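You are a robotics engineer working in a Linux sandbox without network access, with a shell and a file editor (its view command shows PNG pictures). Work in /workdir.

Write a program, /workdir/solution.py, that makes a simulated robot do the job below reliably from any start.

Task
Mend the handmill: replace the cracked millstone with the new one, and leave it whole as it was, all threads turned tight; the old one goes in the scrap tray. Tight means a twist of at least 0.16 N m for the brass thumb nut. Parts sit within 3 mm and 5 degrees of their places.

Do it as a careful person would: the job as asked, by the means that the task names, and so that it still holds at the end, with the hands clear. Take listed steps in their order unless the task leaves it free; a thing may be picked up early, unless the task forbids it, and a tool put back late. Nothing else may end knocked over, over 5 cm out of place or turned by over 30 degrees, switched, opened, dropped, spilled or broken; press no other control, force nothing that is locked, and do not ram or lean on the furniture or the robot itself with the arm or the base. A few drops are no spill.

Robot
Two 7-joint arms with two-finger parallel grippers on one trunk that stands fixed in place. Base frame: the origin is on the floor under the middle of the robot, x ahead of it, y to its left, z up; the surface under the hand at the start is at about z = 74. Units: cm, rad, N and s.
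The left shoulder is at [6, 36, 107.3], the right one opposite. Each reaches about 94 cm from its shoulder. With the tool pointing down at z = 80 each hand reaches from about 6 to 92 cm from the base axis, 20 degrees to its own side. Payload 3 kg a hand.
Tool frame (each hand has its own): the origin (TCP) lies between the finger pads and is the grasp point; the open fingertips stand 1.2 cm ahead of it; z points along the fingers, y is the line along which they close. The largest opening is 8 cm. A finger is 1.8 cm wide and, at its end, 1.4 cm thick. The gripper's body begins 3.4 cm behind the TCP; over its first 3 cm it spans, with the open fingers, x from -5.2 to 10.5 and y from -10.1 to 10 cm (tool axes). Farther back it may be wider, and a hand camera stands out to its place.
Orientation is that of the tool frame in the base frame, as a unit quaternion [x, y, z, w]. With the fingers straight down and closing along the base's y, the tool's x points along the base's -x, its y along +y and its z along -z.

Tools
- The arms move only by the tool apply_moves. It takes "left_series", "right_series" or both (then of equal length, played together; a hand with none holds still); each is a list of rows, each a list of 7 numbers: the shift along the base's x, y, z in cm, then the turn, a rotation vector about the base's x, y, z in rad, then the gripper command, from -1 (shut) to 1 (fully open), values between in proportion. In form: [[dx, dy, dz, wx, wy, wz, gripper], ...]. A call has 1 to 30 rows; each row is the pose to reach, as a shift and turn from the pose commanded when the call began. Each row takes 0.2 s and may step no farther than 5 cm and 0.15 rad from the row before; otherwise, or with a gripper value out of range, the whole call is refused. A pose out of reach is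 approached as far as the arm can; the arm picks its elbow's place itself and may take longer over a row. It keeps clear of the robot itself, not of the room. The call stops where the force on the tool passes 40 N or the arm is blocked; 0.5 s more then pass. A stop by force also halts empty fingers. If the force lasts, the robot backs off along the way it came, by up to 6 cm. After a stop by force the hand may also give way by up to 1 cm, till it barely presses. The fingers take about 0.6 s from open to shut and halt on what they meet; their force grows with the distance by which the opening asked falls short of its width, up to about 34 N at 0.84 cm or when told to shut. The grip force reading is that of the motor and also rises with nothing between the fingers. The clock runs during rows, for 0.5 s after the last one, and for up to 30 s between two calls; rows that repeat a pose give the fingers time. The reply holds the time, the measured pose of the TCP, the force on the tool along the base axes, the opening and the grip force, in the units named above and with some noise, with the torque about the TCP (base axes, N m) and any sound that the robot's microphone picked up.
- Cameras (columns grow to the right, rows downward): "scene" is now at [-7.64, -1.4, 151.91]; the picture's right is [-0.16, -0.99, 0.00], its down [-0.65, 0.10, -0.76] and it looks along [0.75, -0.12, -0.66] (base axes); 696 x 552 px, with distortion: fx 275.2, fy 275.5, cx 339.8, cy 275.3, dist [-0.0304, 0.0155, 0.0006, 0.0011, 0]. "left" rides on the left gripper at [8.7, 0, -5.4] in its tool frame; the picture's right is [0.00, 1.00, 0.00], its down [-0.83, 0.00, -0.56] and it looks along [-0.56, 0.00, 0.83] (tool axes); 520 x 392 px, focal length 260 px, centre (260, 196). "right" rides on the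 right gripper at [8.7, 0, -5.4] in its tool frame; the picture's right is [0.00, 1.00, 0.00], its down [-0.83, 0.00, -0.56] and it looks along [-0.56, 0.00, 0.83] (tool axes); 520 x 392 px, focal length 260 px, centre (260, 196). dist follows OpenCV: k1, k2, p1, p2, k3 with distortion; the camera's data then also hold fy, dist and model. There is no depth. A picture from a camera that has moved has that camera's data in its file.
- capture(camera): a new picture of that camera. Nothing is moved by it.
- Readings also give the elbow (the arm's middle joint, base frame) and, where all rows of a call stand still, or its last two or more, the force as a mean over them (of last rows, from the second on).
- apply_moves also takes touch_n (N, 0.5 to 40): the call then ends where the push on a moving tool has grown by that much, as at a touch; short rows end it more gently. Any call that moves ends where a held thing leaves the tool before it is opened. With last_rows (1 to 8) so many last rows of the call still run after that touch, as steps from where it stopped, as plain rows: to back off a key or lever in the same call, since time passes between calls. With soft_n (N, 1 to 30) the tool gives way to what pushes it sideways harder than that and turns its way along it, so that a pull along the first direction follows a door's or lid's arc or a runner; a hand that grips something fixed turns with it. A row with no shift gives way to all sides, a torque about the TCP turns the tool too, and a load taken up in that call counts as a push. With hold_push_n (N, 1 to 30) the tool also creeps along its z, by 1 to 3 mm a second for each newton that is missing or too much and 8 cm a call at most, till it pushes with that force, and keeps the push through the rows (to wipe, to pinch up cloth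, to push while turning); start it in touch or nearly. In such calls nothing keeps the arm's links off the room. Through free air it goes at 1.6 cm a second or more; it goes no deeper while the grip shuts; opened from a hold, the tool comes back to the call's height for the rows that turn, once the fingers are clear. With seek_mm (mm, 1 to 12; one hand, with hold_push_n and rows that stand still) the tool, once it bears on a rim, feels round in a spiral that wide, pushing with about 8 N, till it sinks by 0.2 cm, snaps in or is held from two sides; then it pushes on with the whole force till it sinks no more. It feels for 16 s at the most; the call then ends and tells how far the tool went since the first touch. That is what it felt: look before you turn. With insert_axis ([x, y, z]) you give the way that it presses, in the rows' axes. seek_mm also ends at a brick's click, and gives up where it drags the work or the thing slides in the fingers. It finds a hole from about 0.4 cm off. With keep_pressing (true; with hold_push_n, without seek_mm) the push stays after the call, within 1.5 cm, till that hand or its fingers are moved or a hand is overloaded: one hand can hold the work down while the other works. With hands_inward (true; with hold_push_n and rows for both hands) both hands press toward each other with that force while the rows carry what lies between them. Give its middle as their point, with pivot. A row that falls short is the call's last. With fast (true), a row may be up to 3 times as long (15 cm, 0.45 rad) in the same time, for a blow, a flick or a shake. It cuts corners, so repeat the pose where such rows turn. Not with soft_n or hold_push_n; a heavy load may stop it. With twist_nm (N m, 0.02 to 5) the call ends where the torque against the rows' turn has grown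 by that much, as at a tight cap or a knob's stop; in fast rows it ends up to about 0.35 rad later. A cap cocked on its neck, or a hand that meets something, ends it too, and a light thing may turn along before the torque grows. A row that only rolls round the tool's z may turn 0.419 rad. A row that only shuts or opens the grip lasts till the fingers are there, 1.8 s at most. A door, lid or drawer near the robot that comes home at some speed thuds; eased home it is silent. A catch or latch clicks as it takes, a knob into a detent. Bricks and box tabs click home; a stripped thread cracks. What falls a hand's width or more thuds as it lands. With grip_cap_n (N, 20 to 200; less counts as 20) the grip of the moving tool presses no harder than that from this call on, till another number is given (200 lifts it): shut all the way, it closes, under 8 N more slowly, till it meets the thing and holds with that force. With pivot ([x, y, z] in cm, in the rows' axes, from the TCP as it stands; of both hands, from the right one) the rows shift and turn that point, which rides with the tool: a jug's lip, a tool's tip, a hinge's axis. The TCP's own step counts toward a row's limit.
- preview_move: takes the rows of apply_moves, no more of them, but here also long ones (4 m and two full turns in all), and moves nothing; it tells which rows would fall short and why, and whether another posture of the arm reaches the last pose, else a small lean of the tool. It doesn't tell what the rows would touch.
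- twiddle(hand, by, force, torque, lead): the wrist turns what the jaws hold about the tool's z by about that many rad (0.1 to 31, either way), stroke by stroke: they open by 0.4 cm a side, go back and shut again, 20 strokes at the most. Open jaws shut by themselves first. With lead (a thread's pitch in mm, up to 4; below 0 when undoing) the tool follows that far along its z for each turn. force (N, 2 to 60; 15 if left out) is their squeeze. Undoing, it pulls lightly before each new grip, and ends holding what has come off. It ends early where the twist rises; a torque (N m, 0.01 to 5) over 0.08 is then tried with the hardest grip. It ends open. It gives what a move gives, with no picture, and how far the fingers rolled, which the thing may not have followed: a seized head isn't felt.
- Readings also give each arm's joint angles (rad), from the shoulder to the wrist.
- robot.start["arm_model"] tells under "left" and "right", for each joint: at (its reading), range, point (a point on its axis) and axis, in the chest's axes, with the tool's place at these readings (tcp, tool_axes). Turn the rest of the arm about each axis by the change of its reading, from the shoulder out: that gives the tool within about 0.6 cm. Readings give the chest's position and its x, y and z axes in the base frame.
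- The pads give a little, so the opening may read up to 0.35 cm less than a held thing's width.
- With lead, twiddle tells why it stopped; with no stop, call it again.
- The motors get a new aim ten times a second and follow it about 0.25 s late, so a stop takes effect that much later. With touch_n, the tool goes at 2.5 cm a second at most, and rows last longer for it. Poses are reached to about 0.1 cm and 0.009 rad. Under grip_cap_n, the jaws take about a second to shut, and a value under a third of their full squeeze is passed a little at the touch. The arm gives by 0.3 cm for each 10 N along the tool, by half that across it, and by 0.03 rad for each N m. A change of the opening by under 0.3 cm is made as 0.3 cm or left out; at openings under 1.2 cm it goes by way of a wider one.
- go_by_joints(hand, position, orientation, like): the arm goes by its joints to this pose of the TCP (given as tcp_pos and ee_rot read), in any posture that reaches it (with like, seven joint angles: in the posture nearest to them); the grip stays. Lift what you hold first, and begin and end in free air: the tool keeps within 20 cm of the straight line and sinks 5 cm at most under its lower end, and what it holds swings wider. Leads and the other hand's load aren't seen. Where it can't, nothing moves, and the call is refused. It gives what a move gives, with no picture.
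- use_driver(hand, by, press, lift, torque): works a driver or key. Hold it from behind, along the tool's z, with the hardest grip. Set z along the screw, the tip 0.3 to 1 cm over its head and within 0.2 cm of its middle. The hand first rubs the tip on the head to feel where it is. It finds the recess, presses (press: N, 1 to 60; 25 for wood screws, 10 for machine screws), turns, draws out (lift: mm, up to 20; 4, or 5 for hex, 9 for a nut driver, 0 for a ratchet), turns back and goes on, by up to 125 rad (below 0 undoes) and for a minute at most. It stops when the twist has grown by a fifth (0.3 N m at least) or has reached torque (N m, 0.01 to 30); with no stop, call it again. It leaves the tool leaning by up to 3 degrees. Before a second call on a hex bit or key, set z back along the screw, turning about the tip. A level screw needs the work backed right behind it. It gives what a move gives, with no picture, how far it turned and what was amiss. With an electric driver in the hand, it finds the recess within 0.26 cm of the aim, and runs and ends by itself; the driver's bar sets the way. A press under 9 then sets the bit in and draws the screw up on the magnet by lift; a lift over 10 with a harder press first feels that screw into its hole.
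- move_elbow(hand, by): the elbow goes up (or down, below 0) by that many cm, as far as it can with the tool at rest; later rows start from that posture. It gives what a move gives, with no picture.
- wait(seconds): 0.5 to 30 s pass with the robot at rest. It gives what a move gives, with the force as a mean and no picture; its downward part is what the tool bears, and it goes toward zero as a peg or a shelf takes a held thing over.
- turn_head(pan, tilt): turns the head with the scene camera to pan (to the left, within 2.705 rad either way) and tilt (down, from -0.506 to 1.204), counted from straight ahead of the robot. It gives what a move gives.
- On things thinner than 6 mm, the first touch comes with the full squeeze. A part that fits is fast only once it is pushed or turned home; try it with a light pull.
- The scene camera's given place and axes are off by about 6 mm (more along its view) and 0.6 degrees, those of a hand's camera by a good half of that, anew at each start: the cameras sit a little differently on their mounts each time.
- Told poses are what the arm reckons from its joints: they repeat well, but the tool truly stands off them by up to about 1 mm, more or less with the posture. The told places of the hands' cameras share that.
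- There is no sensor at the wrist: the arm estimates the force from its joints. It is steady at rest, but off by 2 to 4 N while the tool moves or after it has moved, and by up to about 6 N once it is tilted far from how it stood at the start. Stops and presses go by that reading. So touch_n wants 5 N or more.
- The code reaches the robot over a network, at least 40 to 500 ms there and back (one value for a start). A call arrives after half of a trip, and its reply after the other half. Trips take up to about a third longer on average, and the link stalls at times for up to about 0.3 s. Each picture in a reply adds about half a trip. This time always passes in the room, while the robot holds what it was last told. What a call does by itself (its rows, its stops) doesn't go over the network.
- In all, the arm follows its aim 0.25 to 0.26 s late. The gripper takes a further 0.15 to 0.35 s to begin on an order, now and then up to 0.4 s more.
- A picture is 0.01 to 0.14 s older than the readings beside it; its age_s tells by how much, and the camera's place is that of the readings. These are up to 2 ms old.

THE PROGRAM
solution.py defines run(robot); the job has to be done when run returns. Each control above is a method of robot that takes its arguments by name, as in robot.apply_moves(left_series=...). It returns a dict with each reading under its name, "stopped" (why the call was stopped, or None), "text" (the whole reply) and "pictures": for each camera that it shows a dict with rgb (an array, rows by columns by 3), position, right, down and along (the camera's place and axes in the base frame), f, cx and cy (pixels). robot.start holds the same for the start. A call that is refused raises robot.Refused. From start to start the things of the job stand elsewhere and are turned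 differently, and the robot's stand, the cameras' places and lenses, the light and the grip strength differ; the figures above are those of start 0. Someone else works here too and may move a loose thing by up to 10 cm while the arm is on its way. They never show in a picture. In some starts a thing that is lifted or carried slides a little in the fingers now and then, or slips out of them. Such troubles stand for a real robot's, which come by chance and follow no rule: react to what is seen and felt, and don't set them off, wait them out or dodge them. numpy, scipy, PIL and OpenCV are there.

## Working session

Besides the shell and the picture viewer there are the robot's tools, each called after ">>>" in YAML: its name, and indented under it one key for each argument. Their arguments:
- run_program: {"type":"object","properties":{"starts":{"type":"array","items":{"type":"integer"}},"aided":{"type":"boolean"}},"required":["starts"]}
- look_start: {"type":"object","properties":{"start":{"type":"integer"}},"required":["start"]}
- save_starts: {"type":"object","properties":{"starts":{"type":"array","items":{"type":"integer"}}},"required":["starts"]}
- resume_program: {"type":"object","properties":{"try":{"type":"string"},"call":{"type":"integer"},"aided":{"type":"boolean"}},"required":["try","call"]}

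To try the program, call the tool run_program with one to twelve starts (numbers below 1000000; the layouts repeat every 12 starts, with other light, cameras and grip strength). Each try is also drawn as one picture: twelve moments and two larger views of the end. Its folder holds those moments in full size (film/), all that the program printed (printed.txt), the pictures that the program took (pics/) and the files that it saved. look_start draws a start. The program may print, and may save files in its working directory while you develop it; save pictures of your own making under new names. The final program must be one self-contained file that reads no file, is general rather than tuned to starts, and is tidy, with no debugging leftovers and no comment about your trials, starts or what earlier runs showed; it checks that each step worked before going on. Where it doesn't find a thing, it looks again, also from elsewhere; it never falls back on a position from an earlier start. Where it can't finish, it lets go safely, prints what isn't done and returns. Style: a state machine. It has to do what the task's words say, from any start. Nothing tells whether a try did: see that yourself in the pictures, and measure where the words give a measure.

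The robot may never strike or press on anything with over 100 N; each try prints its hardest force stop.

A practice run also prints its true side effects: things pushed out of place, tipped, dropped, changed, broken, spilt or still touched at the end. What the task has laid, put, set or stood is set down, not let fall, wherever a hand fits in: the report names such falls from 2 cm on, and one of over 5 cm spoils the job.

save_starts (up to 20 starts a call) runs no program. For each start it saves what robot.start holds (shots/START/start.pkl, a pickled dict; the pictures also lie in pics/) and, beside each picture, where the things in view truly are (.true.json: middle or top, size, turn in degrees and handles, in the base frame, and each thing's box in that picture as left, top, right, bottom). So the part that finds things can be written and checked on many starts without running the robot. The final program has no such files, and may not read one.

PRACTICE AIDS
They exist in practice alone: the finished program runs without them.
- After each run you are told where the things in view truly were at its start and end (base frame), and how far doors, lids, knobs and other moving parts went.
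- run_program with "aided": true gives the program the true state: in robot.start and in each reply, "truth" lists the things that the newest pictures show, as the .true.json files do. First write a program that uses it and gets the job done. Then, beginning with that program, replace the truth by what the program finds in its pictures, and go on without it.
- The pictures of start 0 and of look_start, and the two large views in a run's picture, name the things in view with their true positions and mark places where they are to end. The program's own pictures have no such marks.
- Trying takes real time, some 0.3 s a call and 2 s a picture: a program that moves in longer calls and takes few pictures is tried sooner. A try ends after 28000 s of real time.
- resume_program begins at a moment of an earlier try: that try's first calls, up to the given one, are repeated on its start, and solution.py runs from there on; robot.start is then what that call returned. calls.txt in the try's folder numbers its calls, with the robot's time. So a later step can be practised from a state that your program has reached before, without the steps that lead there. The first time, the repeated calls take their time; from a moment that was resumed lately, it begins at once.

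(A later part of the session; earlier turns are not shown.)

```bash
cd /workdir; cat src/a_geometry.py src/b_models.py src/c_vision.py
```

```text
"""Mend the handmill: swap the cracked millstone for the new one.

A state machine takes the mill apart (nut, hopper, crank, old stone), lays the old stone in the
scrap tray and builds the mill up again round the new one. Things are found by their colours
and measured by laying models of them onto the edges in the hand cameras' pictures.
Units are cm, rad, N and s.
"""
import functools
import itertools
from collections import Counter, namedtuple
from enum import Enum

import cv2
import numpy as np
from scipy import ndimage
from scipy.spatial.transform import Rotation

RANDOM = np.random.default_rng(0)
UP = np.array([0.0, 0.0, 1.0])


# ---------------------------------------------------------------- poses

def pose(shift=(0, 0, 0), turn=(0, 0, 0)):
    """A 4 x 4 pose from a shift and a rotation vector."""
    T = np.eye(4)
    T[:3, :3] = cv2.Rodrigues(np.array(turn, float))[0]
    T[:3, 3] = shift
    return T


def level(x=0.0, y=0.0, z=0.0, yaw=0.0):
    return pose((x, y, z), (0, 0, yaw))


def inverse(T):
    return np.linalg.inv(T)


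def apply(T, points):
    return np.asarray(points, float) @ T[:3, :3].T + T[:3, 3]


def moved(T, shift=(0, 0, 0), turn=(0, 0, 0)):
    """T shifted, and turned about its own origin, both in the base's axes."""
    return pose(T[:3, 3] + shift, turn) @ pose(-T[:3, 3]) @ T


def raised(T, by):
    return level(z=by) @ T


def difference(A, B):
    """The shift and the turn (base axes) that lead from A to B."""
    return B[:3, 3] - A[:3, 3], Rotation.from_matrix(B[:3, :3] @ A[:3, :3].T).as_rotvec()


def norm(v):
    return np.linalg.norm(v, axis=-1)


def apart(A, B):
    return norm(A[:3, 3] - B[:3, 3])


def unit(v):
    return v / np.maximum(norm(v), 1e-9)[..., None]


def wrap(angle, period=2 * np.pi):
    return (angle + period / 2) % period - period / 2


def around(count):
    return np.linspace(0, 2 * np.pi, count, endpoint=False)


def yaw_of(T):
    return np.arctan2(T[1, 0] - T[0, 1], T[0, 0] + T[1, 1])


def tilt_of(T):
    return np.arccos(np.clip(T[2, 2], -1, 1))


def standing(T, z):
    """T set upright at a height."""
    return level(*T[:2, 3], z, yaw_of(T))


def spun_towards(T, other, period):
    """Of the poses that look like T, the one nearest to another; period 0 is for a round thing."""
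    angle = yaw_of(inverse(T) @ other)
    return T @ level(yaw=angle - wrap(angle, period) if period else angle)


def tool_pose(position, yaw, lean=0.0):
    """Fingers down; at yaw 0 the camera is on the robot's side, and a lean raises it."""
    return pose(position, (0, 0, yaw)) @ pose(turn=(0, np.pi + lean, 0))


# ---------------------------------------------------------------- shapes

WOOD, GREY, RED, BRASS, STAINED, UNKNOWN = range(6)


class Prism:
    """A convex piece between two level polygons, with another such piece as its hole."""

    def __init__(self, bottom, top, hole=None):
        self.bottom, self.top, self.hole = bottom, top, hole
        sides = unit(np.cross(np.roll(bottom, -1, 0) - bottom, top - bottom))
        self.normals = np.vstack([sides, UP, -UP])
        self.offsets = np.r_[(sides * bottom).sum(1), top[0, 2], -bottom[0, 2]]

    def distance(self, points):
        d = (self.normals @ points.T - self.offsets[:, None]).max(0)
        return d if self.hole is None else np.maximum(d, -self.hole.sideways(points))

    def sideways(self, points):
        """The distance from this piece if it had no top, as a hole has none."""
        return np.delete(self.normals @ points.T - self.offsets[:, None], -2, 0).max(0)

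    def span(self, eye, rays):
        """Where rays from the eye enter and leave the piece, as parts of their length."""
        rate = self.normals @ rays.T + 1e-12
        t = (self.offsets - self.normals @ eye)[:, None] / rate
        return np.where(rate < 0, t, 0).max(0), np.where(rate > 0, t, 1).min(0).clip(max=1)

    def hit(self, eye, rays):
        """Where rays from the eye first cut into the piece; infinite for those that don't."""
        enter, leave = self.span(eye, rays)
        graze = 0.02 / norm(rays)
        if self.hole is not None:
            a, b = self.hole.span(eye, rays)
            enter = np.where((a < enter + graze) & (a < b), np.maximum(b, enter), enter)
        return np.where(leave - np.maximum(enter, 0) > graze, enter, np.inf)

    def edges(self, eye=None):
        """Both ends of the edges; with an eye, only those that are sharp or on the outline."""
        upright = slice(None)
        if eye is not None and len(self.top) > 4:
            facing = self.normals[:-2] @ eye > self.offsets[:-2]
            upright = facing != np.roll(facing, 1)
        return (np.vstack([self.bottom, self.top, self.bottom[upright]]),
                np.vstack([np.roll(self.bottom, -1, 0), np.roll(self.top, -1, 0), self.top[upright]]))


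def upright_prism(outline, z0, z1, hole=None, widen=1.0):
    corners = np.c_[outline, np.zeros(len(outline))]
    middle = corners.mean(0)
    return Prism(corners + z0 * UP, middle + widen * (corners - middle) + z1 * UP, hole)


def drum(radius, z0, z1, hole=None, x=0.0):
    """A cylinder, or with a pair of radii a cone."""
    r0, r1 = np.broadcast_to(radius, 2)
    angles = around(int(16 + 4 * r1))
    return upright_prism(np.c_[x + r0 * np.cos(angles), r0 * np.sin(angles)], z0, z1, hole, r1 / r0)


def block(x0, x1, y0, y1, z0, z1, **more):
    return upright_prism([(x0, y0), (x1, y0), (x1, y1), (x0, y1)], z0, z1, **more)


def slab(half_x, half_y, z0, z1, hole=None, widen=1.0):
    return block(-half_x, half_x, -half_y, half_y, z0, z1, hole=hole, widen=widen)


def along(edges, spacing):
    """Evenly spread points on sets of edges, with the edges' directions."""
    starts, ends = map(np.vstack, zip(*edges))
    length = np.r_[0, np.cumsum(norm(ends - starts))]
    s = np.arange(spacing / 2, length[-1], spacing)
    i = np.searchsorted(length, s) - 1
    way = unit(ends - starts)[i]
    return starts[i] + way * (s - length[i])[:, None], way


class Shape:
    """A rigid body made of prisms, all of one colour or each of its own."""

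    def __init__(self, colours, *pieces):
        self.pieces, self.colours = pieces, np.broadcast_to(colours, len(pieces))
        self.holes = list(dict.fromkeys(p.hole for p in pieces if p.hole is not None))
        corners = np.vstack([ring for p in pieces for ring in (p.bottom, p.top)])
        self.low, self.high = corners.min(0), corners.max(0)
        self.middle = (self.low + self.high) / 2
        self.radius = norm(corners - self.middle).max()
        self.skin = np.vstack([corners, along([p.edges() for p in (*pieces, *self.holes)], 0.6)[0]])

    def dots(self, count=120):
        """Some points of the body that stand out from the table, with their colours."""
        colours = self.colours[np.argmin([abs(p.distance(self.skin)) for p in self.pieces], 0)]
        chosen = RANDOM.choice(np.flatnonzero(colours != WOOD), count)
        return self.skin[chosen], colours[chosen]

    def distance(self, points, limit=3.0):
        """About how far points lie outside the body, up to the limit; below 0 inside it."""
        d = np.full(len(points), limit)
        near = ((points > self.low - limit) & (points < self.high + limit)).all(1)
        if near.any():
            d[near] = np.min([p.distance(points[near]) for p in self.pieces], 0).clip(max=limit)
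        return d

    def hit(self, eye, rays):
        """Where rays from the eye first cut into the body, and its colour there."""
        t = np.full((len(self.pieces), len(rays)), np.inf)
        near = norm(np.cross(unit(rays), self.middle - eye)) <= self.radius
        if near.any():
            t[:, near] = [p.hit(eye, rays[near]) for p in self.pieces]
        return t.min(0), self.colours[t.argmin(0)]

    def hides(self, eye, points):
        return np.isfinite(self.hit(eye, points - eye)[0])

    def edges(self, eye, spacing):
        """Points and directions of the edges that can be seen from the eye."""
        points, ways = along([p.edges(eye) for p in (*self.pieces, *self.holes)], spacing)
        seen = ~self.hides(eye, points)
        return points[seen], ways[seen]

    def aspects(self):
        """Directions all round the body, and for each the ends of 64 short bits of the edges seen from there."""
        directions, bits = unit(RANDOM.normal(size=(300, 3))), []
        for direction in directions:
            points, ways = self.edges(self.middle + (25 + self.radius) * direction, self.radius / 10)
            some = np.linspace(0, len(points) - 1, 64).astype(int)
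            bits.append(np.vstack([points[some], points[some] + 0.01 * ways[some]]))
        return directions, np.array(bits)


def gap(these, those):
    """The least distance between two sets of (shape, pose) pairs, up to 3 cm."""
    least = 3.0
    for (a, A), (b, B) in itertools.product(these, those):
        if norm(apply(A, a.middle) - apply(B, b.middle)) < a.radius + b.radius + least:
            T = inverse(B) @ A
            least = min(least, b.distance(apply(T, a.skin)).min(), a.distance(apply(inverse(T), b.skin)).min())
    return least


# ---------------------------------------------------------------- models
# A part's origin lies at its foot, on the mill's axis; its x points along the crank.

SPINDLE_TOP, PITCH, THREAD, TROUGH = 16.0, 0.125, 0.74, 6.7
FRAME = Shape([STAINED, WOOD] + [GREY] * 7,
              slab(10.78, 10.78, 0, 1.5), drum(9.4, 1.5, 4.2, drum(8.6, 1.49, 4.21)), drum(5.85, 1.5, 5.0),
              drum(0.5, 5.0, 14.7), drum(0.4, 14.7, SPINDLE_TOP - 0.1),
              *[block(x - 0.48, x + 0.48, y - 0.48, y + 0.48, 1.5, 2.0) for x in (-9.2, 9.2) for y in (-9.2, 9.2)])
EYE = drum(1.7, -0.01, 4.41)
STONE = Shape(GREY, drum(5.6, 0, 1.9, EYE), drum((5.6, 5.45), 1.9, 2.2, EYE), slab(2.3, 2.3, 2.2, 4.4, EYE))
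CRANK = Shape([RED, RED, WOOD, WOOD],
              slab(3.3, 3.3, 0, 1.3, slab(2.37, 2.37, -0.01, 1.31)), block(3.3, 9.2, -1.07, 1.07, 0, 1.3),
              drum(1.0, 1.3, 6.92, x=8), drum((1.0, 0.6), 6.92, 7.5, x=8))
THROAT = drum(1.38, -0.01, 1.31)
HOPPER = Shape(GREY, drum(1.65, 0, 0.6, THROAT), drum(2.15, 0.6, 1.3, THROAT),
               drum((2.0, 4.2), 1.3, 4.57, drum((1.83, 3.92), 1.29, 4.58)),
               drum(0.9, 2.35, 6.0, drum(0.55, 2.34, 6.01)), slab(2.45, 0.08, 2.4, 3.36, widen=1.26))
BORE = drum(0.43, -0.01, 1.71)
NUT = Shape(BRASS, drum(0.6, 0, 0.5, BORE), drum((1.49, 1.59), 0.5, 0.6, BORE), drum(1.59, 0.6, 1.6, BORE),
            drum((1.59, 1.49), 1.6, 1.7, BORE))
NUT_OVER = pose((0, 0, 2.2), (np.pi, 0, 0))
TRAY = Shape(RED, slab(8.7, 7.72, 0, 2.55, slab(8.3, 7.33, 0.4, 2.56, widen=1.047), widen=1.034))

PALM = Shape(UNKNOWN, slab(2.0, 10.1, -4.6, -3.4), slab(2.6, 10.3, -11, -4.6), drum(5.0, -28, -11),
             block(-5.2, -2.8, -1.9, 1.9, -10, -4.4), block(6.7, 10.7, -1.7, 1.7, -8.5, -3.6),
             block(3.0, 10.0, -0.8, 0.8, -10, -7.5))
WRIST = Shape(UNKNOWN, block(0, 15, -8, 8, -27, -15))


@functools.lru_cache(maxsize=64)
def fingers(opening):
    """Both fingers, in the tool's frame."""
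    a = opening / 2
    return Shape(UNKNOWN, block(-0.9, 0.9, a, a + 1.4, -1.2, 1.2), block(-0.9, 0.9, -a - 1.4, -a, -1.2, 1.2),
                 block(-1.1, 1.1, a, a + 2.7, -3.6, -1.2), block(-1.1, 1.1, -a - 2.7, -a, -3.6, -1.2))


# ---------------------------------------------------------------- seeing

# log(red / green) and log(green / blue) of each colour, counted from those of the table's wood
TINTS = np.float32([(0, 0), (-0.16, -0.21), (0.16, -0.16), (0.08, 0.25), (0.14, 0.03)])
# how far a pose is likely to be off, as a shift and a turn
FIXED = (1e-5,) * 6
UPRIGHT = (1, 1, 0.03, 1e-4, 1e-4, 0.2)
ANY_WAY = (1, 1, 1, 0.2, 0.2, 0.2)
ON_SPINDLE = (0.02, 0.02, 0.1, 0.01, 0.01, 0.1)
IN_FINGERS = (0.5, 0.05, 0.5, 0.01, 0.1, 0.02)
ASKEW = (0.5, 0.1, 0.5, 0.15, 0.15, 0.15)
# ever narrower widths (pixels) within which edges are matched
ROUGH, FINE, NEAR = (4, 3, 2, 1.4, 1), (3, 2, 1.4, 1, 0.7), (10, 7, 5, 3, 2, 1.4, 1)
REACHES = (11, 7, 3)

Match = namedtuple("Match", "pose support evidence")


def colours_in(rgb):
    light = np.log(cv2.GaussianBlur(rgb.astype(np.float32), (0, 0), 1) + 5)
    tint = light[..., :2] - light[..., 1:]
    some, wood = tint[::4, ::4].reshape(-1, 2), np.float32([0.23, 0.3])
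    for reach in (0.14, 0.1, 0.06, 0.06):
        wood = np.median(np.vstack([wood, some[norm(some - wood) < reach]]), 0)
    return norm(tint[:, :, None] - wood - TINTS).argmin(-1)


class View:
    """One picture of a hand's camera, with where that camera and its hand stood."""

    def __init__(self, picture, mount, tool, opening):
        self.rgb, self.f = picture["rgb"], picture["f"]
        self.size = np.array(self.rgb.shape[1::-1])
        self.centre = np.array([picture["cx"], picture["cy"]]) - 0.5
        self.told = np.eye(4)
        self.told[:3] = np.transpose([picture[k] for k in ("right", "down", "along", "position")])
        self.camera = self.told @ mount
        self.tool, self.fingers = tool, [(fingers(opening), tool)]
        self.colours = colours_in(self.rgb)
        smooth = cv2.GaussianBlur(np.log(self.rgb.astype(np.float32) + 15), (0, 0), 0.7)
        self.slopes = [cv2.Scharr(smooth, -1, *d, scale=1 / 32) for d in ((1, 0), (0, 1))]
        self.grain = np.median(norm(self.slopes[0]))

    def project(self, points, camera=None):
        p = apply(inverse(self.camera if camera is None else camera), points)
        return self.centre + self.f * p[..., :2] / np.maximum(p[..., 2:], 1e-3)

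    def pixels(self, points):
        """Rows and columns of points, and which of them lie in the picture."""
        p = self.project(points)
        whole = np.clip(p + 0.5, 0, self.size - 1).astype(int)
        return whole[..., 1], whole[..., 0], ((p > 4) & (p < self.size - 5)).all(-1)

    def shows(self, points, others):
        seen = self.pixels(points)[2]
        for shape, T in others:
            back = inverse(T)
            seen[seen] = ~shape.hides(apply(back, self.camera[:3, 3]), apply(back, points[seen]))
        return seen

    def witness(self, others):
        """A function that tells for points of given colours whether something new is seen there.

        It gives 1 for that colour where the other things don't account for it, a little where
        they do, -1 for another colour, and 0 for a point that can't be seen.
        """
        rows, columns = np.mgrid[1:self.size[1] + 1:3, 1:self.size[0] + 1:3]
        rays = 200 * np.c_[(np.c_[columns.ravel(), rows.ravel()] - self.centre) / self.f, np.ones(rows.size)]
        depth, expected = np.full(rows.shape, np.inf), np.full(rows.shape, UNKNOWN)
        for shape, T in others + self.fingers:
            camera = inverse(T) @ self.camera
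            t, colour = (a.reshape(rows.shape) for a in shape.hit(camera[:3, 3], rays @ camera[:3, :3].T))
            expected, depth = np.where(200 * t < depth, colour, expected), np.minimum(200 * t, depth)
        seen = np.array([ndimage.maximum_filter(self.colours == c, 5) for c in range(UNKNOWN)])
        known = np.array([ndimage.maximum_filter(np.isin(expected, (c, UNKNOWN)), 5) for c in range(UNKNOWN)])

        def tell(points, colours):
            row, column, inside = self.pixels(points)
            visible = (points - self.camera[:3, 3]) @ self.camera[:3, 2] < depth[row // 3, column // 3] + 0.5
            worth = np.where(known[colours, row // 3, column // 3], 0.3, 1.0)
            return inside * visible * np.where(seen[colours, row, column], worth, -1.0)
        return tell

    def outline(self, shape, T, others, spacing=3.5):
        """The visible edge points of a shape at T: in its own frame, as pixels, and their normals."""
        eye = apply(inverse(T), self.camera[:3, 3])
        points, ways = shape.edges(eye, spacing * norm(eye - shape.middle) / self.f)
        seen = self.shows(apply(T, points), others + self.fingers)
        pixels = self.project(apply(T, points[seen]))
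        run = unit(self.project(apply(T, points[seen] + 0.01 * ways[seen])) - pixels)
        return points[seen], pixels, run[:, ::-1] * (-1, 1)

    def crossings(self, pixels, normals, reach):
        """Offsets and strengths (0 to 1) of the picture's edges on each pixel's normal."""
        steps = np.arange(-reach - 1, reach + 1.5)
        lines = pixels[:, None] + steps[:, None] * normals[:, None]
        run = (normals[:, ::-1] * (1, -1))[:, None]
        gx, gy = (sum(cv2.remap(slope, np.float32(lines + k * run), None, cv2.INTER_LINEAR)
                      for k in (-1.7, 0, 1.7)) / 3 for slope in self.slopes)
        nx, ny = normals.T[..., None, None]
        across, beside = norm(gx * nx + gy * ny), norm(gx * ny - gy * nx)
        before, here, after = across[:, :-2], across[:, 1:-1], across[:, 2:]
        peak = (here > before) & (here >= after)
        offsets = steps[1:-1] + peak * 0.5 * (after - before) / (2 * here - before - after + 1e-9)
        return offsets, peak * self.strength(here, beside[:, 1:-1])

    def strength(self, across, beside):
        contrast = np.maximum(across - 2 * beside, 0) ** 2
        return contrast / (contrast + (1.5 * self.grain + 0.015) ** 2)

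    def relief(self):
        """For each of the REACHES and of eight directions: how much such an edge stands out near each pixel."""
        slopes = [norm(self.slopes[1] * np.cos(a) - self.slopes[0] * np.sin(a)) for a in around(8) / 2]
        edges = ndimage.gaussian_filter(self.strength(np.array(slopes), np.roll(slopes, 4, 0)), (0, 1, 1))
        near = np.array([ndimage.gaussian_filter(ndimage.maximum_filter(edges, (1, r, r)), (0, r / 3, r / 3))
                         for r in REACHES], np.float32)
        return near - near.mean(1, keepdims=True)

    def edge_match(self, shape, turns, middles, stage):
        """How well the edges agree with many poses of a shape, within one of the REACHES."""
        directions, bits = shape.aspects
        aspect = (turns.apply(self.camera[:3, 3] - middles, inverse=True) @ directions.T).argmax(1)
        starts, ends = np.split((bits[aspect] - shape.middle) @ turns.inv().as_matrix() + middles[:, None], 2, 1)
        run = self.project(ends) - self.project(starts)
        row, column, inside = self.pixels(starts)
        way = np.round(np.arctan2(run[..., 1], run[..., 0]) * 8 / np.pi).astype(int) % 8
        return (inside * self.relief[stage, way, row, column]).mean(1)


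def fit(views, arrange, spread, blurs, others=()):
    """Lay model edges onto picture edges.

    arrange(x) gives the (shape, pose) pairs and a change of the camera's mount for the
    unknowns x, whose likely sizes are in spread. Edges are matched ever more narrowly,
    within each of the blurs (pixels) in turn. Returns x, and for each point of the model's
    edges how well the pictures bear it out (0 to 1).
    """
    spread = np.array(spread, float)
    x, borne_out = np.zeros(len(spread)), np.zeros(1)
    for blur in blurs:
        (things, change), *trials = [arrange(x + dx) for dx in np.vstack([0 * x, 1e-4 * np.eye(len(x))])]
        found = []
        for view in views:
            camera, view.camera = view.camera, view.camera @ change
            for i, (shape, T) in enumerate(things):
                points, pixels, normals = view.outline(shape, T, [*things[:i], *things[i + 1:], *others])
                if len(points) > 8:
                    rates = [((view.project(apply(t[i][1], points), camera @ c) - pixels) * normals).sum(1)
                             for t, c in trials]
                    found.append((np.transpose(rates) / 1e-4, *view.crossings(pixels, normals, int(3 * blur + 2))))
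            view.camera = camera
        if not found:
            return x, np.zeros(1)
        J, offsets, strengths = map(np.vstack, zip(*found))
        dx, prior = np.zeros(len(x)), (2 * blur / spread) ** 2
        for _ in range(8):
            weights = strengths * np.exp(-0.5 * ((offsets - (J @ dx)[:, None]) / blur) ** 2)
            borne_out = weights.max(1)
            weights /= weights.sum(1, keepdims=True) + 0.3
            dx = np.linalg.solve(J.T * weights.sum(1) @ J + np.diag(prior),
                                 J.T @ (weights * offsets).sum(1) - prior * x)
        x = x + dx
    return x, borne_out


def refine(views, shape, T, others, spread, blurs=FINE, axes=None):
    """One shape's pose by its edges; spread holds in the given axes, or its own.

    support is the share of its edges that are seen; evidence also counts how many these are.
    """
    axes = T @ pose(shape.middle) if axes is None else axes

    def placed(x):
        return axes @ pose(x[:3], x[3:]) @ inverse(axes) @ T
    x, borne_out = fit(views, lambda x: ([(shape, placed(x))], np.eye(4)), spread, blurs, others)
    return Match(placed(x), borne_out.mean(), (borne_out - 0.25).sum())


def likeliest(matches):
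    return max(matches, key=lambda match: match.evidence)


def best_spin(views, shape, T, others, period):
    """T turned about its own axis to where the edges agree best."""
    return likeliest(refine(views, shape, T @ level(yaw=yaw), others, (*FIXED[:5], 0.1), (2, 1), axes=T)
                     for yaw in wrap(np.arange(0, period, 0.17), period)).pose


def presence(views, shape, T, others):
    """How well edges and colours speak for a shape at T; from 1 on, it is taken to be there."""
    dots, colours = shape.dots()
    told = np.array([view.witness(others)(apply(T, dots), colours) for view in views])
    share = (told > 0).sum() / max(np.count_nonzero(told), 1)
    return 2.1 * refine(views, shape, T, others, FIXED, (1.4,)).support + 0.35 * share


def search(views, shape, others, ground, upright):
    """The few likeliest poses of a shape: upright on the ground (points), or any way over it.

    Poses are strewn where the shape's colour shows, and the best of them are bettered by random steps.
    """
    witnesses = [view.witness(others) for view in views]
    dots, colours = shape.dots(60)

    def rate(turns, middles, stage):
        points = (dots - shape.middle) @ turns.inv().as_matrix() + middles[:, None]
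        return np.mean([0.3 * tell(points, colours).mean(1) + view.edge_match(shape, turns, middles, stage)
                        for view, tell in zip(views, witnesses)], 0)

    grid = np.vstack([ground + height * UP for height in ([1.2] if upright else np.arange(0.8, 19))])
    votes = sum(tell(grid, shape.colours[0]) for tell in witnesses)
    anchors = RANDOM.choice(grid[votes >= max(votes.max() - 1.0, min(votes.max(), 0.9))], 8000)
    turns = Rotation.from_quat(RANDOM.normal(size=(8000, 4)) * ((0, 0, 1, 1) if upright else 1))
    middles = anchors + turns.apply(shape.middle - RANDOM.choice(dots[colours == shape.colours[0]], 8000))
    if upright:
        middles[:, 2] = ground[0, 2] + shape.middle[2]
    order = np.argsort(-rate(turns, middles, 0))
    cells = np.c_[middles[order] // shape.radius, order % (4 if upright else 40)]
    best = order[np.sort(np.unique(cells, axis=0, return_index=True)[1])[:40 if upright else 120]]
    for i, size in enumerate(np.geomspace(0.3, 0.03, 9)):
        best = np.repeat(best, 25)
        steps = RANDOM.normal(0, size, (len(best), 6)) * ((1, 1, 0, 0, 0, 1) if upright else 1)
        steps[::25] = 0
        turns = Rotation.from_rotvec(steps[:, 3:]) * turns[best]
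        middles = middles[best] + (0.8 + 0.25 * shape.radius) * steps[:, :3]
        scores = rate(turns, middles, i // 3)
        best = scores.reshape(-1, 25).argmax(1) + np.arange(0, len(scores), 25)
    found = []
    for i in sorted(best, key=lambda i: -scores[i]):
        T = pose(middles[i], turns[i].as_rotvec()) @ pose(-shape.middle)
        differs = all(shape.distance(apply(inverse(F) @ T, dots)).max() > 0.18 * shape.radius for F in found)
        if differs and scores[i] > 0.6 * scores.max():
            found.append(T)
    return found[:3 if upright else 6]
```

```bash
cd /workdir; cat src/d_bench.py src/e_arm.py src/f_plan.py
```

```text
# ---------------------------------------------------------------- the things and where they are

Place = Enum("Place", "UNKNOWN TABLE TRAY MILL ASTRAY HAND")
Pinch = namedtuple("Pinch", "point yaws width cost")


class Thing:
    """period is the turn after which it looks the same; seat and mouth are the heights over the
    table at which it sits in the mill and at which it begins to fit on."""

    def __init__(self, name, shape, period, seat=None, mouth=None, pinches=()):
        self.name, self.shape, self.period = name, shape, period
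        self.seat, self.mouth, self.pinches = seat, mouth, pinches
        self.pose, self.place, self.views, self.first_yaw = None, Place.UNKNOWN, [], 0.0

    @property
    def middle(self):
        return apply(self.pose, self.shape.middle)


class Bench:
    """What is known of the table and the things on it."""

    def __init__(self):
        boss = [Pinch((0, 0, 3.1), around(4), 4.6, 0)]
        self.mill = Thing("mill", FRAME, np.pi / 2)
        self.tray = Thing("scrap tray", TRAY, np.pi)
        self.old = Thing("cracked stone", STONE, np.pi / 2, 5.0, SPINDLE_TOP, boss)
        self.new = Thing("new stone", STONE, np.pi / 2, 5.0, SPINDLE_TOP, boss)
        self.crank = Thing("crank", CRANK, 2 * np.pi, 7.2, 9.4, [
            Pinch((8, 0, 6.2), around(2) + np.pi / 2, 2.0, 0), Pinch((8, 0, 6.2), around(8), 2.0, 2),
            Pinch((5.2, 0, 0.65), around(2), 2.14, 3), Pinch((0, 0, 0.65), around(2), 6.6, 3)])
        self.hopper = Thing("hopper", HOPPER, np.pi, 8.8, 13.65, [
            Pinch((0, 0, 5.4), around(16), 1.8, 0), Pinch((0, 0, 0.1), around(16), 4.3, 3)])
        self.nut = Thing("thumb nut", NUT, 0, 14.85, SPINDLE_TOP, [
            Pinch((0, 0, 1.35), around(16), 3.13, 0), Pinch((0, 0, 0.85), around(16), 3.13, 1)])
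        self.stack = [self.new, self.crank, self.hopper, self.nut]
        self.parts = [self.old, *self.stack]
        self.things = [self.mill, self.tray, *self.parts]
        self.z = 74.0
        self.cells = np.stack(np.mgrid[30:130, -90:90], -1)
        self.table, self.top, self.clutter = None, None, []

    def points(self, mask):
        return np.c_[self.cells[mask], np.full(mask.sum(), self.z)]

    @property
    def ground(self):
        return [(self.table, level(z=self.z))]

    def solids(self, *without):
        return self.clutter + [(t.shape, t.pose) for t in self.things
                               if t.place is not Place.UNKNOWN and t not in without]

    def at(self, *places):
        return [part for part in self.parts if part.place in places]

    def seat_of(self, part):
        """Where a part belongs in the mill; the crank goes by the stone that it sits on."""
        yaw = part.first_yaw
        if part is self.crank and self.new.place is Place.MILL:
            yaw += wrap(yaw_of(self.new.pose) - yaw, np.pi / 2)
        return level(*self.mill.pose[:3, 3] + part.seat * UP, yaw)

    def bare_cells(self, views):
        """The largest patch of the table's plane that shows bare wood, and all cells that nothing known hides."""
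        points = self.points(np.ones(self.cells.shape[:2], bool))
        seen = np.array([view.shows(points, self.solids()) for view in views])
        wood = np.array([view.colours[view.pixels(points)[:2]] == WOOD for view in views])
        wood, seen = ((a & seen).any(0).reshape(self.cells.shape[:2]) for a in (wood, seen))
        labels, _ = ndimage.label(ndimage.binary_opening(wood, np.ones((4, 4))))
        return labels == max(np.bincount(labels[labels > 0], minlength=1).argmax(), 1), seen

    def map_table(self, views):
        x, y = self.cells[self.bare_cells(views)[0]].T
        if len(x) < 1000:
            return False
        (front, back), (right, left) = (
            (np.percentile([a[b == line].min() for line in set(b)], 60),
             np.percentile([a[b == line].max() for line in set(b)], rank)) for a, b, rank in ((x, y, 80), (y, x, 30)))
        self.table = Shape(WOOD, block(front, back, right, left, -4, 0))
        self.top = ((self.cells >= (front, right)) & (self.cells <= (back, left))).all(-1)
        return True

    def map_clutter(self, views):
        """Whatever is on the table, is larger than a part and isn't known counts as a tall obstacle."""
        self.clutter = []
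        bare, seen = self.bare_cells(views)
        covered = ndimage.binary_closing(seen & ~bare, np.ones((9, 9))) & ~bare & self.top
        labels, count = ndimage.label(ndimage.binary_opening(covered, np.ones((13, 13))))
        for label in range(1, count + 1):
            outline = cv2.approxPolyDP(cv2.convexHull(np.float32(self.cells[labels == label])), 0.8, True)
            self.clutter.append((Shape(UNKNOWN, upright_prism(outline[:, 0], 0, 28)), level(z=self.z)))

    def put(self, thing, T, views):
        """Note a thing's pose, and the kind of place that this is."""
        thing.place, thing.pose, thing.views = Place.ASTRAY, T, list(views)
        if tilt_of(T) > 0.08:
            return
        if thing.seat and apart(T, self.seat_of(thing)) < 0.4:
            thing.place, thing.pose = Place.MILL, level(*self.seat_of(thing)[:3, 3], yaw_of(T))
        elif thing.seat and self.in_tray(thing):
            thing.place, thing.pose = Place.TRAY, standing(T, self.z + 0.4)
        elif abs(T[2, 3] - self.z) < 0.35:
            thing.place, thing.pose = Place.TABLE, standing(T, T[2, 3])

    def in_tray(self, part):
        skin = apply(inverse(self.tray.pose) @ part.pose, part.shape.skin)
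        return (abs(skin[:, :2]) < TRAY.high[:2]).all() and skin[:, 2].min() < 1.0

    def locate(self, thing, views, any_way=False):
        """Search the views for a thing. Returns its likeliest pose, or None, and whether that is sure."""
        shape, others = thing.shape, self.solids(thing)
        scene, ground = others + self.ground, self.points(self.top)
        guesses = [(T, UPRIGHT) for T in search(views, shape, scene, ground, True)]
        if any_way:
            guesses += [(T, ANY_WAY) for T in [self.seat_of(thing), *search(views, shape, scene, ground, False)]]
        matches = []
        for T, spread in guesses:
            match = refine(views, shape, T, others, spread, ROUGH)
            resting = not any_way or abs(gap([(shape, match.pose)], scene)) < 0.5
            matches.append(match if resting else match._replace(evidence=match.evidence / 2))
        if not matches:
            return None, False
        T = self.tell_apart(thing, likeliest(matches).pose, views, any_way)
        if thing.pose is not None:
            T = spun_towards(T, thing.pose, thing.period)
        return T, presence(views, shape, T, scene) > 1

    def tell_apart(self, thing, T, views, any_way):
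        """Choose among poses that look almost alike: the hopper's turns, and the nut's two ways up."""
        if thing is self.hopper:
            return best_spin(views, HOPPER, T, self.solids(thing), thing.period)
        if thing is self.nut and any_way:
            return likeliest(refine(views, NUT, P, self.solids(thing), ANY_WAY) for P in (T, T @ NUT_OVER)).pose
        return T

    def note_stack(self, views):
        """Note how the parts are turned in the mill as it stands at first."""
        for part in (self.old, self.crank, self.hopper, self.nut):
            self.put(part, self.seat_of(part), [])
        for part in (self.crank, self.hopper):
            part.pose = best_spin(views, part.shape, part.pose, self.solids(part, self.old), part.period)
            part.first_yaw = yaw_of(part.pose)
        self.old.first_yaw = self.new.first_yaw = self.crank.first_yaw
        self.old.pose = self.seat_of(self.old)

    def fit_mill(self, views, blurs, calibrate=False):
        """Measure the mill's pose, with all that sits in it. Returns the change of the mount, and the support."""
        members, start = [self.mill, *self.at(Place.MILL)], self.mill.pose

        def arrange(x):
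            change = start @ level(*x[:4]) @ inverse(start)
            return [(t.shape, change @ t.pose) for t in members], pose(x[4:7], x[7:]) if calibrate else np.eye(4)
        spread = [0.5, 0.5, 0.5, 0.02, 0.4, 0.4, 0.8] + [0.008] * 3 if calibrate else [0.05, 0.05, 0.02, 0.001]
        x, borne_out = fit(views, arrange, spread, blurs, self.solids(*members))
        (placed, mount), support = arrange(x), borne_out.mean()
        if support > 0.3:
            for thing, (_, T) in zip(members, placed):
                thing.pose = T
        return mount, support

    def confirm(self, thing, view, blurs=FINE):
        """Measure a resting thing anew, if the view shows it about where it was."""
        if thing.place is Place.MILL:
            self.fit_mill([view], FINE)
        spread = {Place.MILL: ON_SPINDLE, Place.ASTRAY: ANY_WAY}.get(thing.place, UPRIGHT)
        views, others = [*thing.views[-3:], view], self.solids(thing)
        T = refine(views, thing.shape, thing.pose, others, spread, blurs).pose
        T = self.tell_apart(thing, T, views, thing.place is Place.ASTRAY)
        if presence([view], thing.shape, T, others + self.ground) > 1:
            self.put(thing, T, views)
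        else:
            thing.place = Place.UNKNOWN
        return thing.place is not Place.UNKNOWN

    def check_bystanders(self, view, *without):
        """Whether the loose things in view are where they were; those that aren't are looked for."""
        unmoved = True
        for thing in self.things[1:]:
            if thing.place in (Place.TABLE, Place.TRAY, Place.ASTRAY) and thing not in without:
                others = self.solids(thing) + self.ground
                in_view = view.shows(apply(thing.pose, thing.shape.skin) + 0.2 * UP, others + view.fingers)
                if in_view.mean() > 0.7 and presence([view], thing.shape, thing.pose, others) < 0.8:
                    self.spot_again(thing, view)
                    unmoved = False
        return unmoved

    def spot_again(self, thing, view):
        thing.place = Place.UNKNOWN
        T, sure = self.locate(thing, [view])
        if sure:
            self.put(thing, T, [view])
        return sure


# ---------------------------------------------------------------- the arms

class Trouble(Exception):
    """A step didn't go as it should."""


class Arm:
    """One arm with its hand and camera. The readings are shared by both arms."""

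    ROLL = 2.55

    def __init__(self, robot, readings, name):
        self.robot, self.readings, self.name = robot, readings, name
        self.side = 1 if name == "left" else -1
        self.shoulder = np.add(readings["chest position"], readings["arm_model"][name]["point"][0])
        self.home = tool_pose(self.shoulder + (46, -4 * self.side, 6), 0)
        self.mount, self.opening = np.eye(4), 8.0

    def read(self, what):
        return self.readings[f"{self.name}_{what}"]

    @property
    def pose(self):
        return pose(self.read("tcp_pos"), Rotation.from_quat(self.read("ee_rot")).as_rotvec())

    @property
    def width(self):
        return self.read("grip_width")

    def from_shoulder(self, T):
        return T[:3, 3] - 20.7 * T[:3, 2] - self.shoulder

    def spare_reach(self, T):
        line = self.from_shoulder(T)
        ahead = line @ T[:3, 2]
        return 71.9 - np.hypot(ahead, norm(line - ahead * T[:3, 2]) - 8.8)

    def roll(self, T):
        """How far the wrist is rolled from the middle of its range."""
        x, y, _ = (0.4 * UP - unit(self.from_shoulder(T) * (1, 1, 0))) @ T[:3, :3]
        return wrap(np.arctan2(y, x) + self.side * np.pi / 4)

    def strain(self, T):
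        """How awkward a pose is for the arm; infinite if it can't be taken."""
        spare, roll, lean = self.spare_reach(T), abs(self.roll(T)), np.pi - tilt_of(T)
        if spare < 0.3 or roll > self.ROLL + 0.2 or lean > 1.3:
            return np.inf
        return 0.25 * max(4 - spare, 0) + 0.5 * (roll / self.ROLL) ** 4 + 2 * lean + 2 * max(-T[2, 0], 0)

    def body(self, T, opening):
        return [(fingers(opening), T), (PALM, T), (WRIST, T @ level(yaw=self.roll(T) - self.side * np.pi / 4))]

    def coordinates(self, T):
        """Position, swing from the vertical, and yaw as the wrist has to be wound for it."""
        swing = unit(np.cross(-UP, T[:3, 2])) * (np.pi - tilt_of(T))
        x, y, _ = (pose(turn=-swing) @ T)[:3, 1]
        line = self.from_shoulder(T)
        wound = np.arctan2(line[1], line[0]) + self.roll(T) - self.side * np.pi / 4
        return np.r_[T[:3, 3], swing, wound + wrap(np.arctan2(-x, y) - wound)]

    def line(self, A, B, step):
        a, b = self.coordinates(A), self.coordinates(B)
        count = 1 + int(max(norm((b - a)[:3]) / step, (norm((b - a)[3:6]) + abs((b - a)[6])) / 0.14))
        return [pose(c[:3], c[3:6]) @ tool_pose((0, 0, 0), c[6]) for c in np.linspace(a, b, count + 1)]

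    def call(self, control, **arguments):
        reply = getattr(self.robot, control)(**arguments)
        self.readings.update(reply)
        if "left the tool" in (reply["stopped"] or ""):
            raise Trouble("a part slipped from the fingers")
        return reply

    def series(self, steps):
        return {f"{self.name}_series": [[*map(float, shift), *map(float, turn), self.opening / 4 - 1]
                                        for shift, turn in steps]}

    def send(self, steps, **options):
        return self.call("apply_moves", **self.series(steps), **options)["stopped"]

    def can_pass(self, *poses):
        way = [self.pose]
        for T in poses:
            way += self.line(way[-1], T, 10)[:0:-9][::-1]
        steps = [difference(way[0], way[0])]
        for T in way[1:]:
            shift, turn = difference(way[0], T)
            steps.append((shift, min(turn, turn - 2 * np.pi * unit(turn), key=lambda t: norm(t - steps[-1][1]))))
        return "fall short" not in self.robot.preview_move(**self.series(steps[1:]))["text"]

    def move(self, T, step, **options):
        """Go straight to a pose. Returns why the move was stopped, or None."""
        way = self.line(self.pose, T, step)
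        for i in range(0, len(way) - 1, 21):
            stopped = self.send([difference(way[i], P) for P in way[i + 1:i + 22]], **options)
            if stopped:
                return stopped
        shift, turn = difference(self.pose, T)
        return "out of reach" if norm(shift) > 0.7 or norm(turn) > 0.06 else None

    def feel(self, T, force=8, step=0.5):
        """Go slowly, and stop at a touch. Returns whether the way was free."""
        return not self.move(T, step, touch_n=force)

    def go(self, T, step=4.0, **options):
        stopped = self.move(T, step, **options)
        if stopped:
            raise Trouble(f"the {self.name} hand didn't get through: {stopped}")

    def creep(self, T, force=10):
        self.go(T, 0.5, touch_n=force)

    def settle(self, T):
        for _ in range(3):
            shift, turn = difference(self.pose, T)
            if norm(shift * (1, 1, 0.4)) > 0.06 or norm(turn) > 0.01:
                self.creep(T)

    def open(self, opening):
        self.opening = opening
        self.send([((0, 0, 0), (0, 0, 0))])

    def wind(self, way, pitch=0.0):
        """Roll the wrist to one end (1 is anticlockwise from above) along a thread. Returns the rise."""
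        angle = way * self.ROLL - self.roll(self.pose)
        angles = np.linspace(0, angle, 2 + int(abs(angle) / 0.4))[1:]
        if self.send([(pitch * a / (2 * np.pi) * UP, a * UP) for a in angles]):
            raise Trouble("the wrist was stopped while turning the nut")
        return pitch * angle / (2 * np.pi)

    def look(self):
        picture = self.call("capture", camera=self.name)["pictures"][self.name]
        return View(picture, self.mount, self.pose, round(self.width, 1))

    def viewpoints(self, target, distance, floor):
        """Poses in reach and no lower than floor, from which the camera sees a point from three sides."""
        outward = unit((target - self.shoulder) * (1, 1, 0))
        for turn, lean in ((0.0, 0.0), (1.5, 0.0), (2.85, 0.6)):
            T = tool_pose(target, np.arctan2(outward[1], outward[0]) - self.side * turn, lean)
            T = T @ pose((0.45 * distance - 8.7, 0, 5.4 - 0.9 * distance))
            T[2, 3] = max(T[2, 3], floor + 4 * lean)
            for _ in range(80):
                if self.spare_reach(T) < 1.5:
                    T = moved(T, -0.5 * outward)
            yield T


# ---------------------------------------------------------------- planning

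Plan = namedtuple("Plan", "arm part grasp width opening aim goal")


def cheapest_first(options):
    """Those options that are possible at all, by the cost with which each begins."""
    return sorted((option for option in options if np.isfinite(option[0])), key=lambda option: option[0])


def grasps(bench, part):
    """The tool's poses in a part's frame, each with its cost, the width held and the opening."""
    asides = (0, -0.55, 0.55) if part.place is Place.ASTRAY else (0,)
    for pinch, aside, back, play in itertools.product(part.pinches, asides, (0, 0.55, 1.05), (2.4, 0.9)):
        cost = pinch.cost + 2 * abs(aside) + 1.5 * back + 0.6 * (play < 1)
        for yaw, lean in itertools.product(pinch.yaws, around(20)):
            grasp = tool_pose(pinch.point, yaw, lean) @ pose((aside, 0, -back))
            yield cost, grasp, pinch.width, min(pinch.width + play, 8.0)
    if part is bench.nut:
        yield from trough_grasps(bench.mill, part)


def trough_grasps(mill, nut):
    """For a nut in the mill's trough: grasps with both fingers down in it, closing along it."""
    wheel = apply(nut.pose, (0, 0, 1.1))
    out = (wheel - mill.middle) * (1, 1, 0)
    if abs(norm(out) - TROUGH) < 2:
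        for turn, lean, back, aside in itertools.product(around(2), (-0.25, 0, 0.25), (0.6, 0.95), (-0.15, 0, 0.15)):
            point = wheel + (TROUGH + aside) * unit(out) - out
            grasp = inverse(nut.pose) @ tool_pose(point, np.arctan2(out[1], out[0]) + turn, lean) @ level(z=-back)
            width = round(np.ptp(apply(inverse(grasp), NUT.skin)[:, 1]), 1)
            yield 4 + back, grasp, width, width + 0.8


def hover(bench, T):
    """The pose over T from which the hand looks before it goes down."""
    return raised(T, max(6.0, bench.z + 12 - T[2, 3]))


def over_spindle(bench, part, P):
    """How far a part at P has to rise to pass over the spindle."""
    return max(bench.mill.pose[2, 3] + SPINDLE_TOP + 2.2 - apply(P, part.shape.skin)[:, 2].min(), 0)


def crowding(bench, arm, part, P, grasp, opening):
    """How tight it is for the open hand on its way down to a part at P; infinite if it doesn't fit."""
    least = 3.0
    for height in (0, 0.8, 1.6, 2.4, 3.2, 4.2, 5.4, 7, 10):
        body = arm.body(raised(P @ grasp, height), opening)
        if gap(body, bench.ground) < 0.03 or gap(body, [(part.shape, P)]) < 0.15:
            return np.inf
        least = min(least, gap(body, bench.solids(part)))
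        if least < 0.08:
            return np.inf
    return max(1.5 - least, 0) + 5 * max(0.5 - least, 0)


def effort(bench, arm, part, P, grasp, high):
    """The strain of holding a part at P, and over it."""
    rise = over_spindle(bench, part, P) if high else 6.0
    return max(arm.strain(P @ grasp), arm.strain(raised(P @ grasp, rise)))


def squarely(grasp):
    """Whether a grasp holds the nut so that the wrist can turn it on its thread."""
    return np.pi - tilt_of(grasp) < 0.06 and norm(grasp[:2, 3]) < 0.25 and grasp[2, 3] < 2.1


def free_spots(bench, arm, part):
    """Upright poses on the table with their costs: near, roomy, far from its edges and well in reach."""
    shape, grip = part.shape, pose(part.pinches[0].point, (0, np.pi, 0))
    points = bench.points(bench.top & (bench.cells % 2 == 0).all(-1))
    edge = -bench.table.pieces[0].sideways(points)
    spots = []
    for yaw in yaw_of(part.pose) + around(4):
        T = level(yaw=yaw) @ pose(-shape.middle * (1, 1, 0))
        outline = apply(T, shape.skin[::12] * (1, 1, 0)) + 0.3 * UP
        spread = (points[:, None] + outline).reshape(-1, 3)
        room = np.min([other.distance(apply(inverse(P), spread), 8.0).reshape(len(points), -1).min(1)
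                       for other, P in bench.solids(part)], 0)
        spare = np.array([arm.spare_reach(pose(p) @ T @ grip) for p in points])
        cost = (0.06 * norm(points - bench.mill.pose[:3, 3]) + 0.02 * norm(points - part.middle)
                + 0.04 * (8 - room) ** 2 + 0.02 * np.maximum(20 - edge, 0) ** 2 + 0.05 * np.maximum(7 - spare, 0) ** 2)
        cost[(room < 1.5) | (edge < shape.radius + 3)] = np.inf
        for _ in range(6):
            best = cost.argmin()
            spots.append((cost[best], pose(points[best]) @ T))
            cost[norm(points - points[best]) < 7] = np.inf
    return spots


def goals(bench, arm, part, aim):
    """The poses in which a part may be put at a kind of place, with their costs."""
    if aim is Place.TABLE:
        return free_spots(bench, arm, part)
    if aim is Place.TRAY:
        return [(0, bench.tray.pose @ level(z=0.4, yaw=yaw)) for yaw in around(16)]
    ways = {bench.new: 4, bench.nut: 16}.get(part, 1)
    return [(0, bench.seat_of(part) @ level(yaw=yaw)) for yaw in around(ways)]


def tipped(goal, part, grasp):
    """Where the hand can't lean so far that a part stands at its goal: poses short of that, with their costs."""
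    ahead = (goal @ grasp)[:3, 2]
    for limit in (1.25, 0.95, 0.7, 0.48):
        short = np.pi - tilt_of(goal @ grasp) - limit
        if short > 0:
            P = moved(goal @ pose(part.shape.middle), turn=short * unit(np.cross(UP, ahead))) @ pose(-part.shape.middle)
            yield 3 + 10 * short, raised(P, goal[2, 3] - apply(P, part.shape.skin)[:, 2].min())


def best_plan(bench, part, aim, picks):
    """The cheapest way to a goal from picks, which are (cost, arm, grasp, width, opening), or None."""
    held, high = part.place is Place.HAND, Place.MILL in (aim, part.place)
    ends = {arm: goals(bench, arm, part, aim) for arm in {pick[1] for pick in picks}}
    picks = [(cost + (0 if held else effort(bench, arm, part, part.pose, grasp, high)), arm, grasp, *rest)
             for cost, arm, grasp, *rest in picks if squarely(grasp) or not (part is bench.nut and high)]
    best, least = None, np.inf
    for cost, arm, grasp, width, opening in cheapest_first(picks):
        if not held and any(cost + extra < least for extra, _ in ends[arm]):
            cost += crowding(bench, arm, part, part.pose, grasp, opening)
        options = [(cost + extra, goal) for extra, goal in ends[arm] if cost + extra < least]
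        if aim is Place.TABLE and tilt_of(part.pose) > 0.5:
            options += [(total + more, P) for total, goal in options for more, P in tipped(goal, part, grasp)]
        roll = arm.roll(part.pose @ grasp)
        options = [(total + effort(bench, arm, part, goal, grasp, high) + 0.15 * abs(arm.roll(goal @ grasp) - roll),
                    goal) for total, goal in options if total < least]
        for total, goal in cheapest_first(options):
            total += crowding(bench, arm, part, goal, grasp, opening) if total < least else 0
            if total < least:
                if arm.can_pass(part.pose @ grasp, goal @ grasp):
                    best, least = Plan(arm, part, grasp, width, opening, aim, goal), total - 0.4
                elif not arm.can_pass(part.pose @ grasp):
                    break
    return best
```

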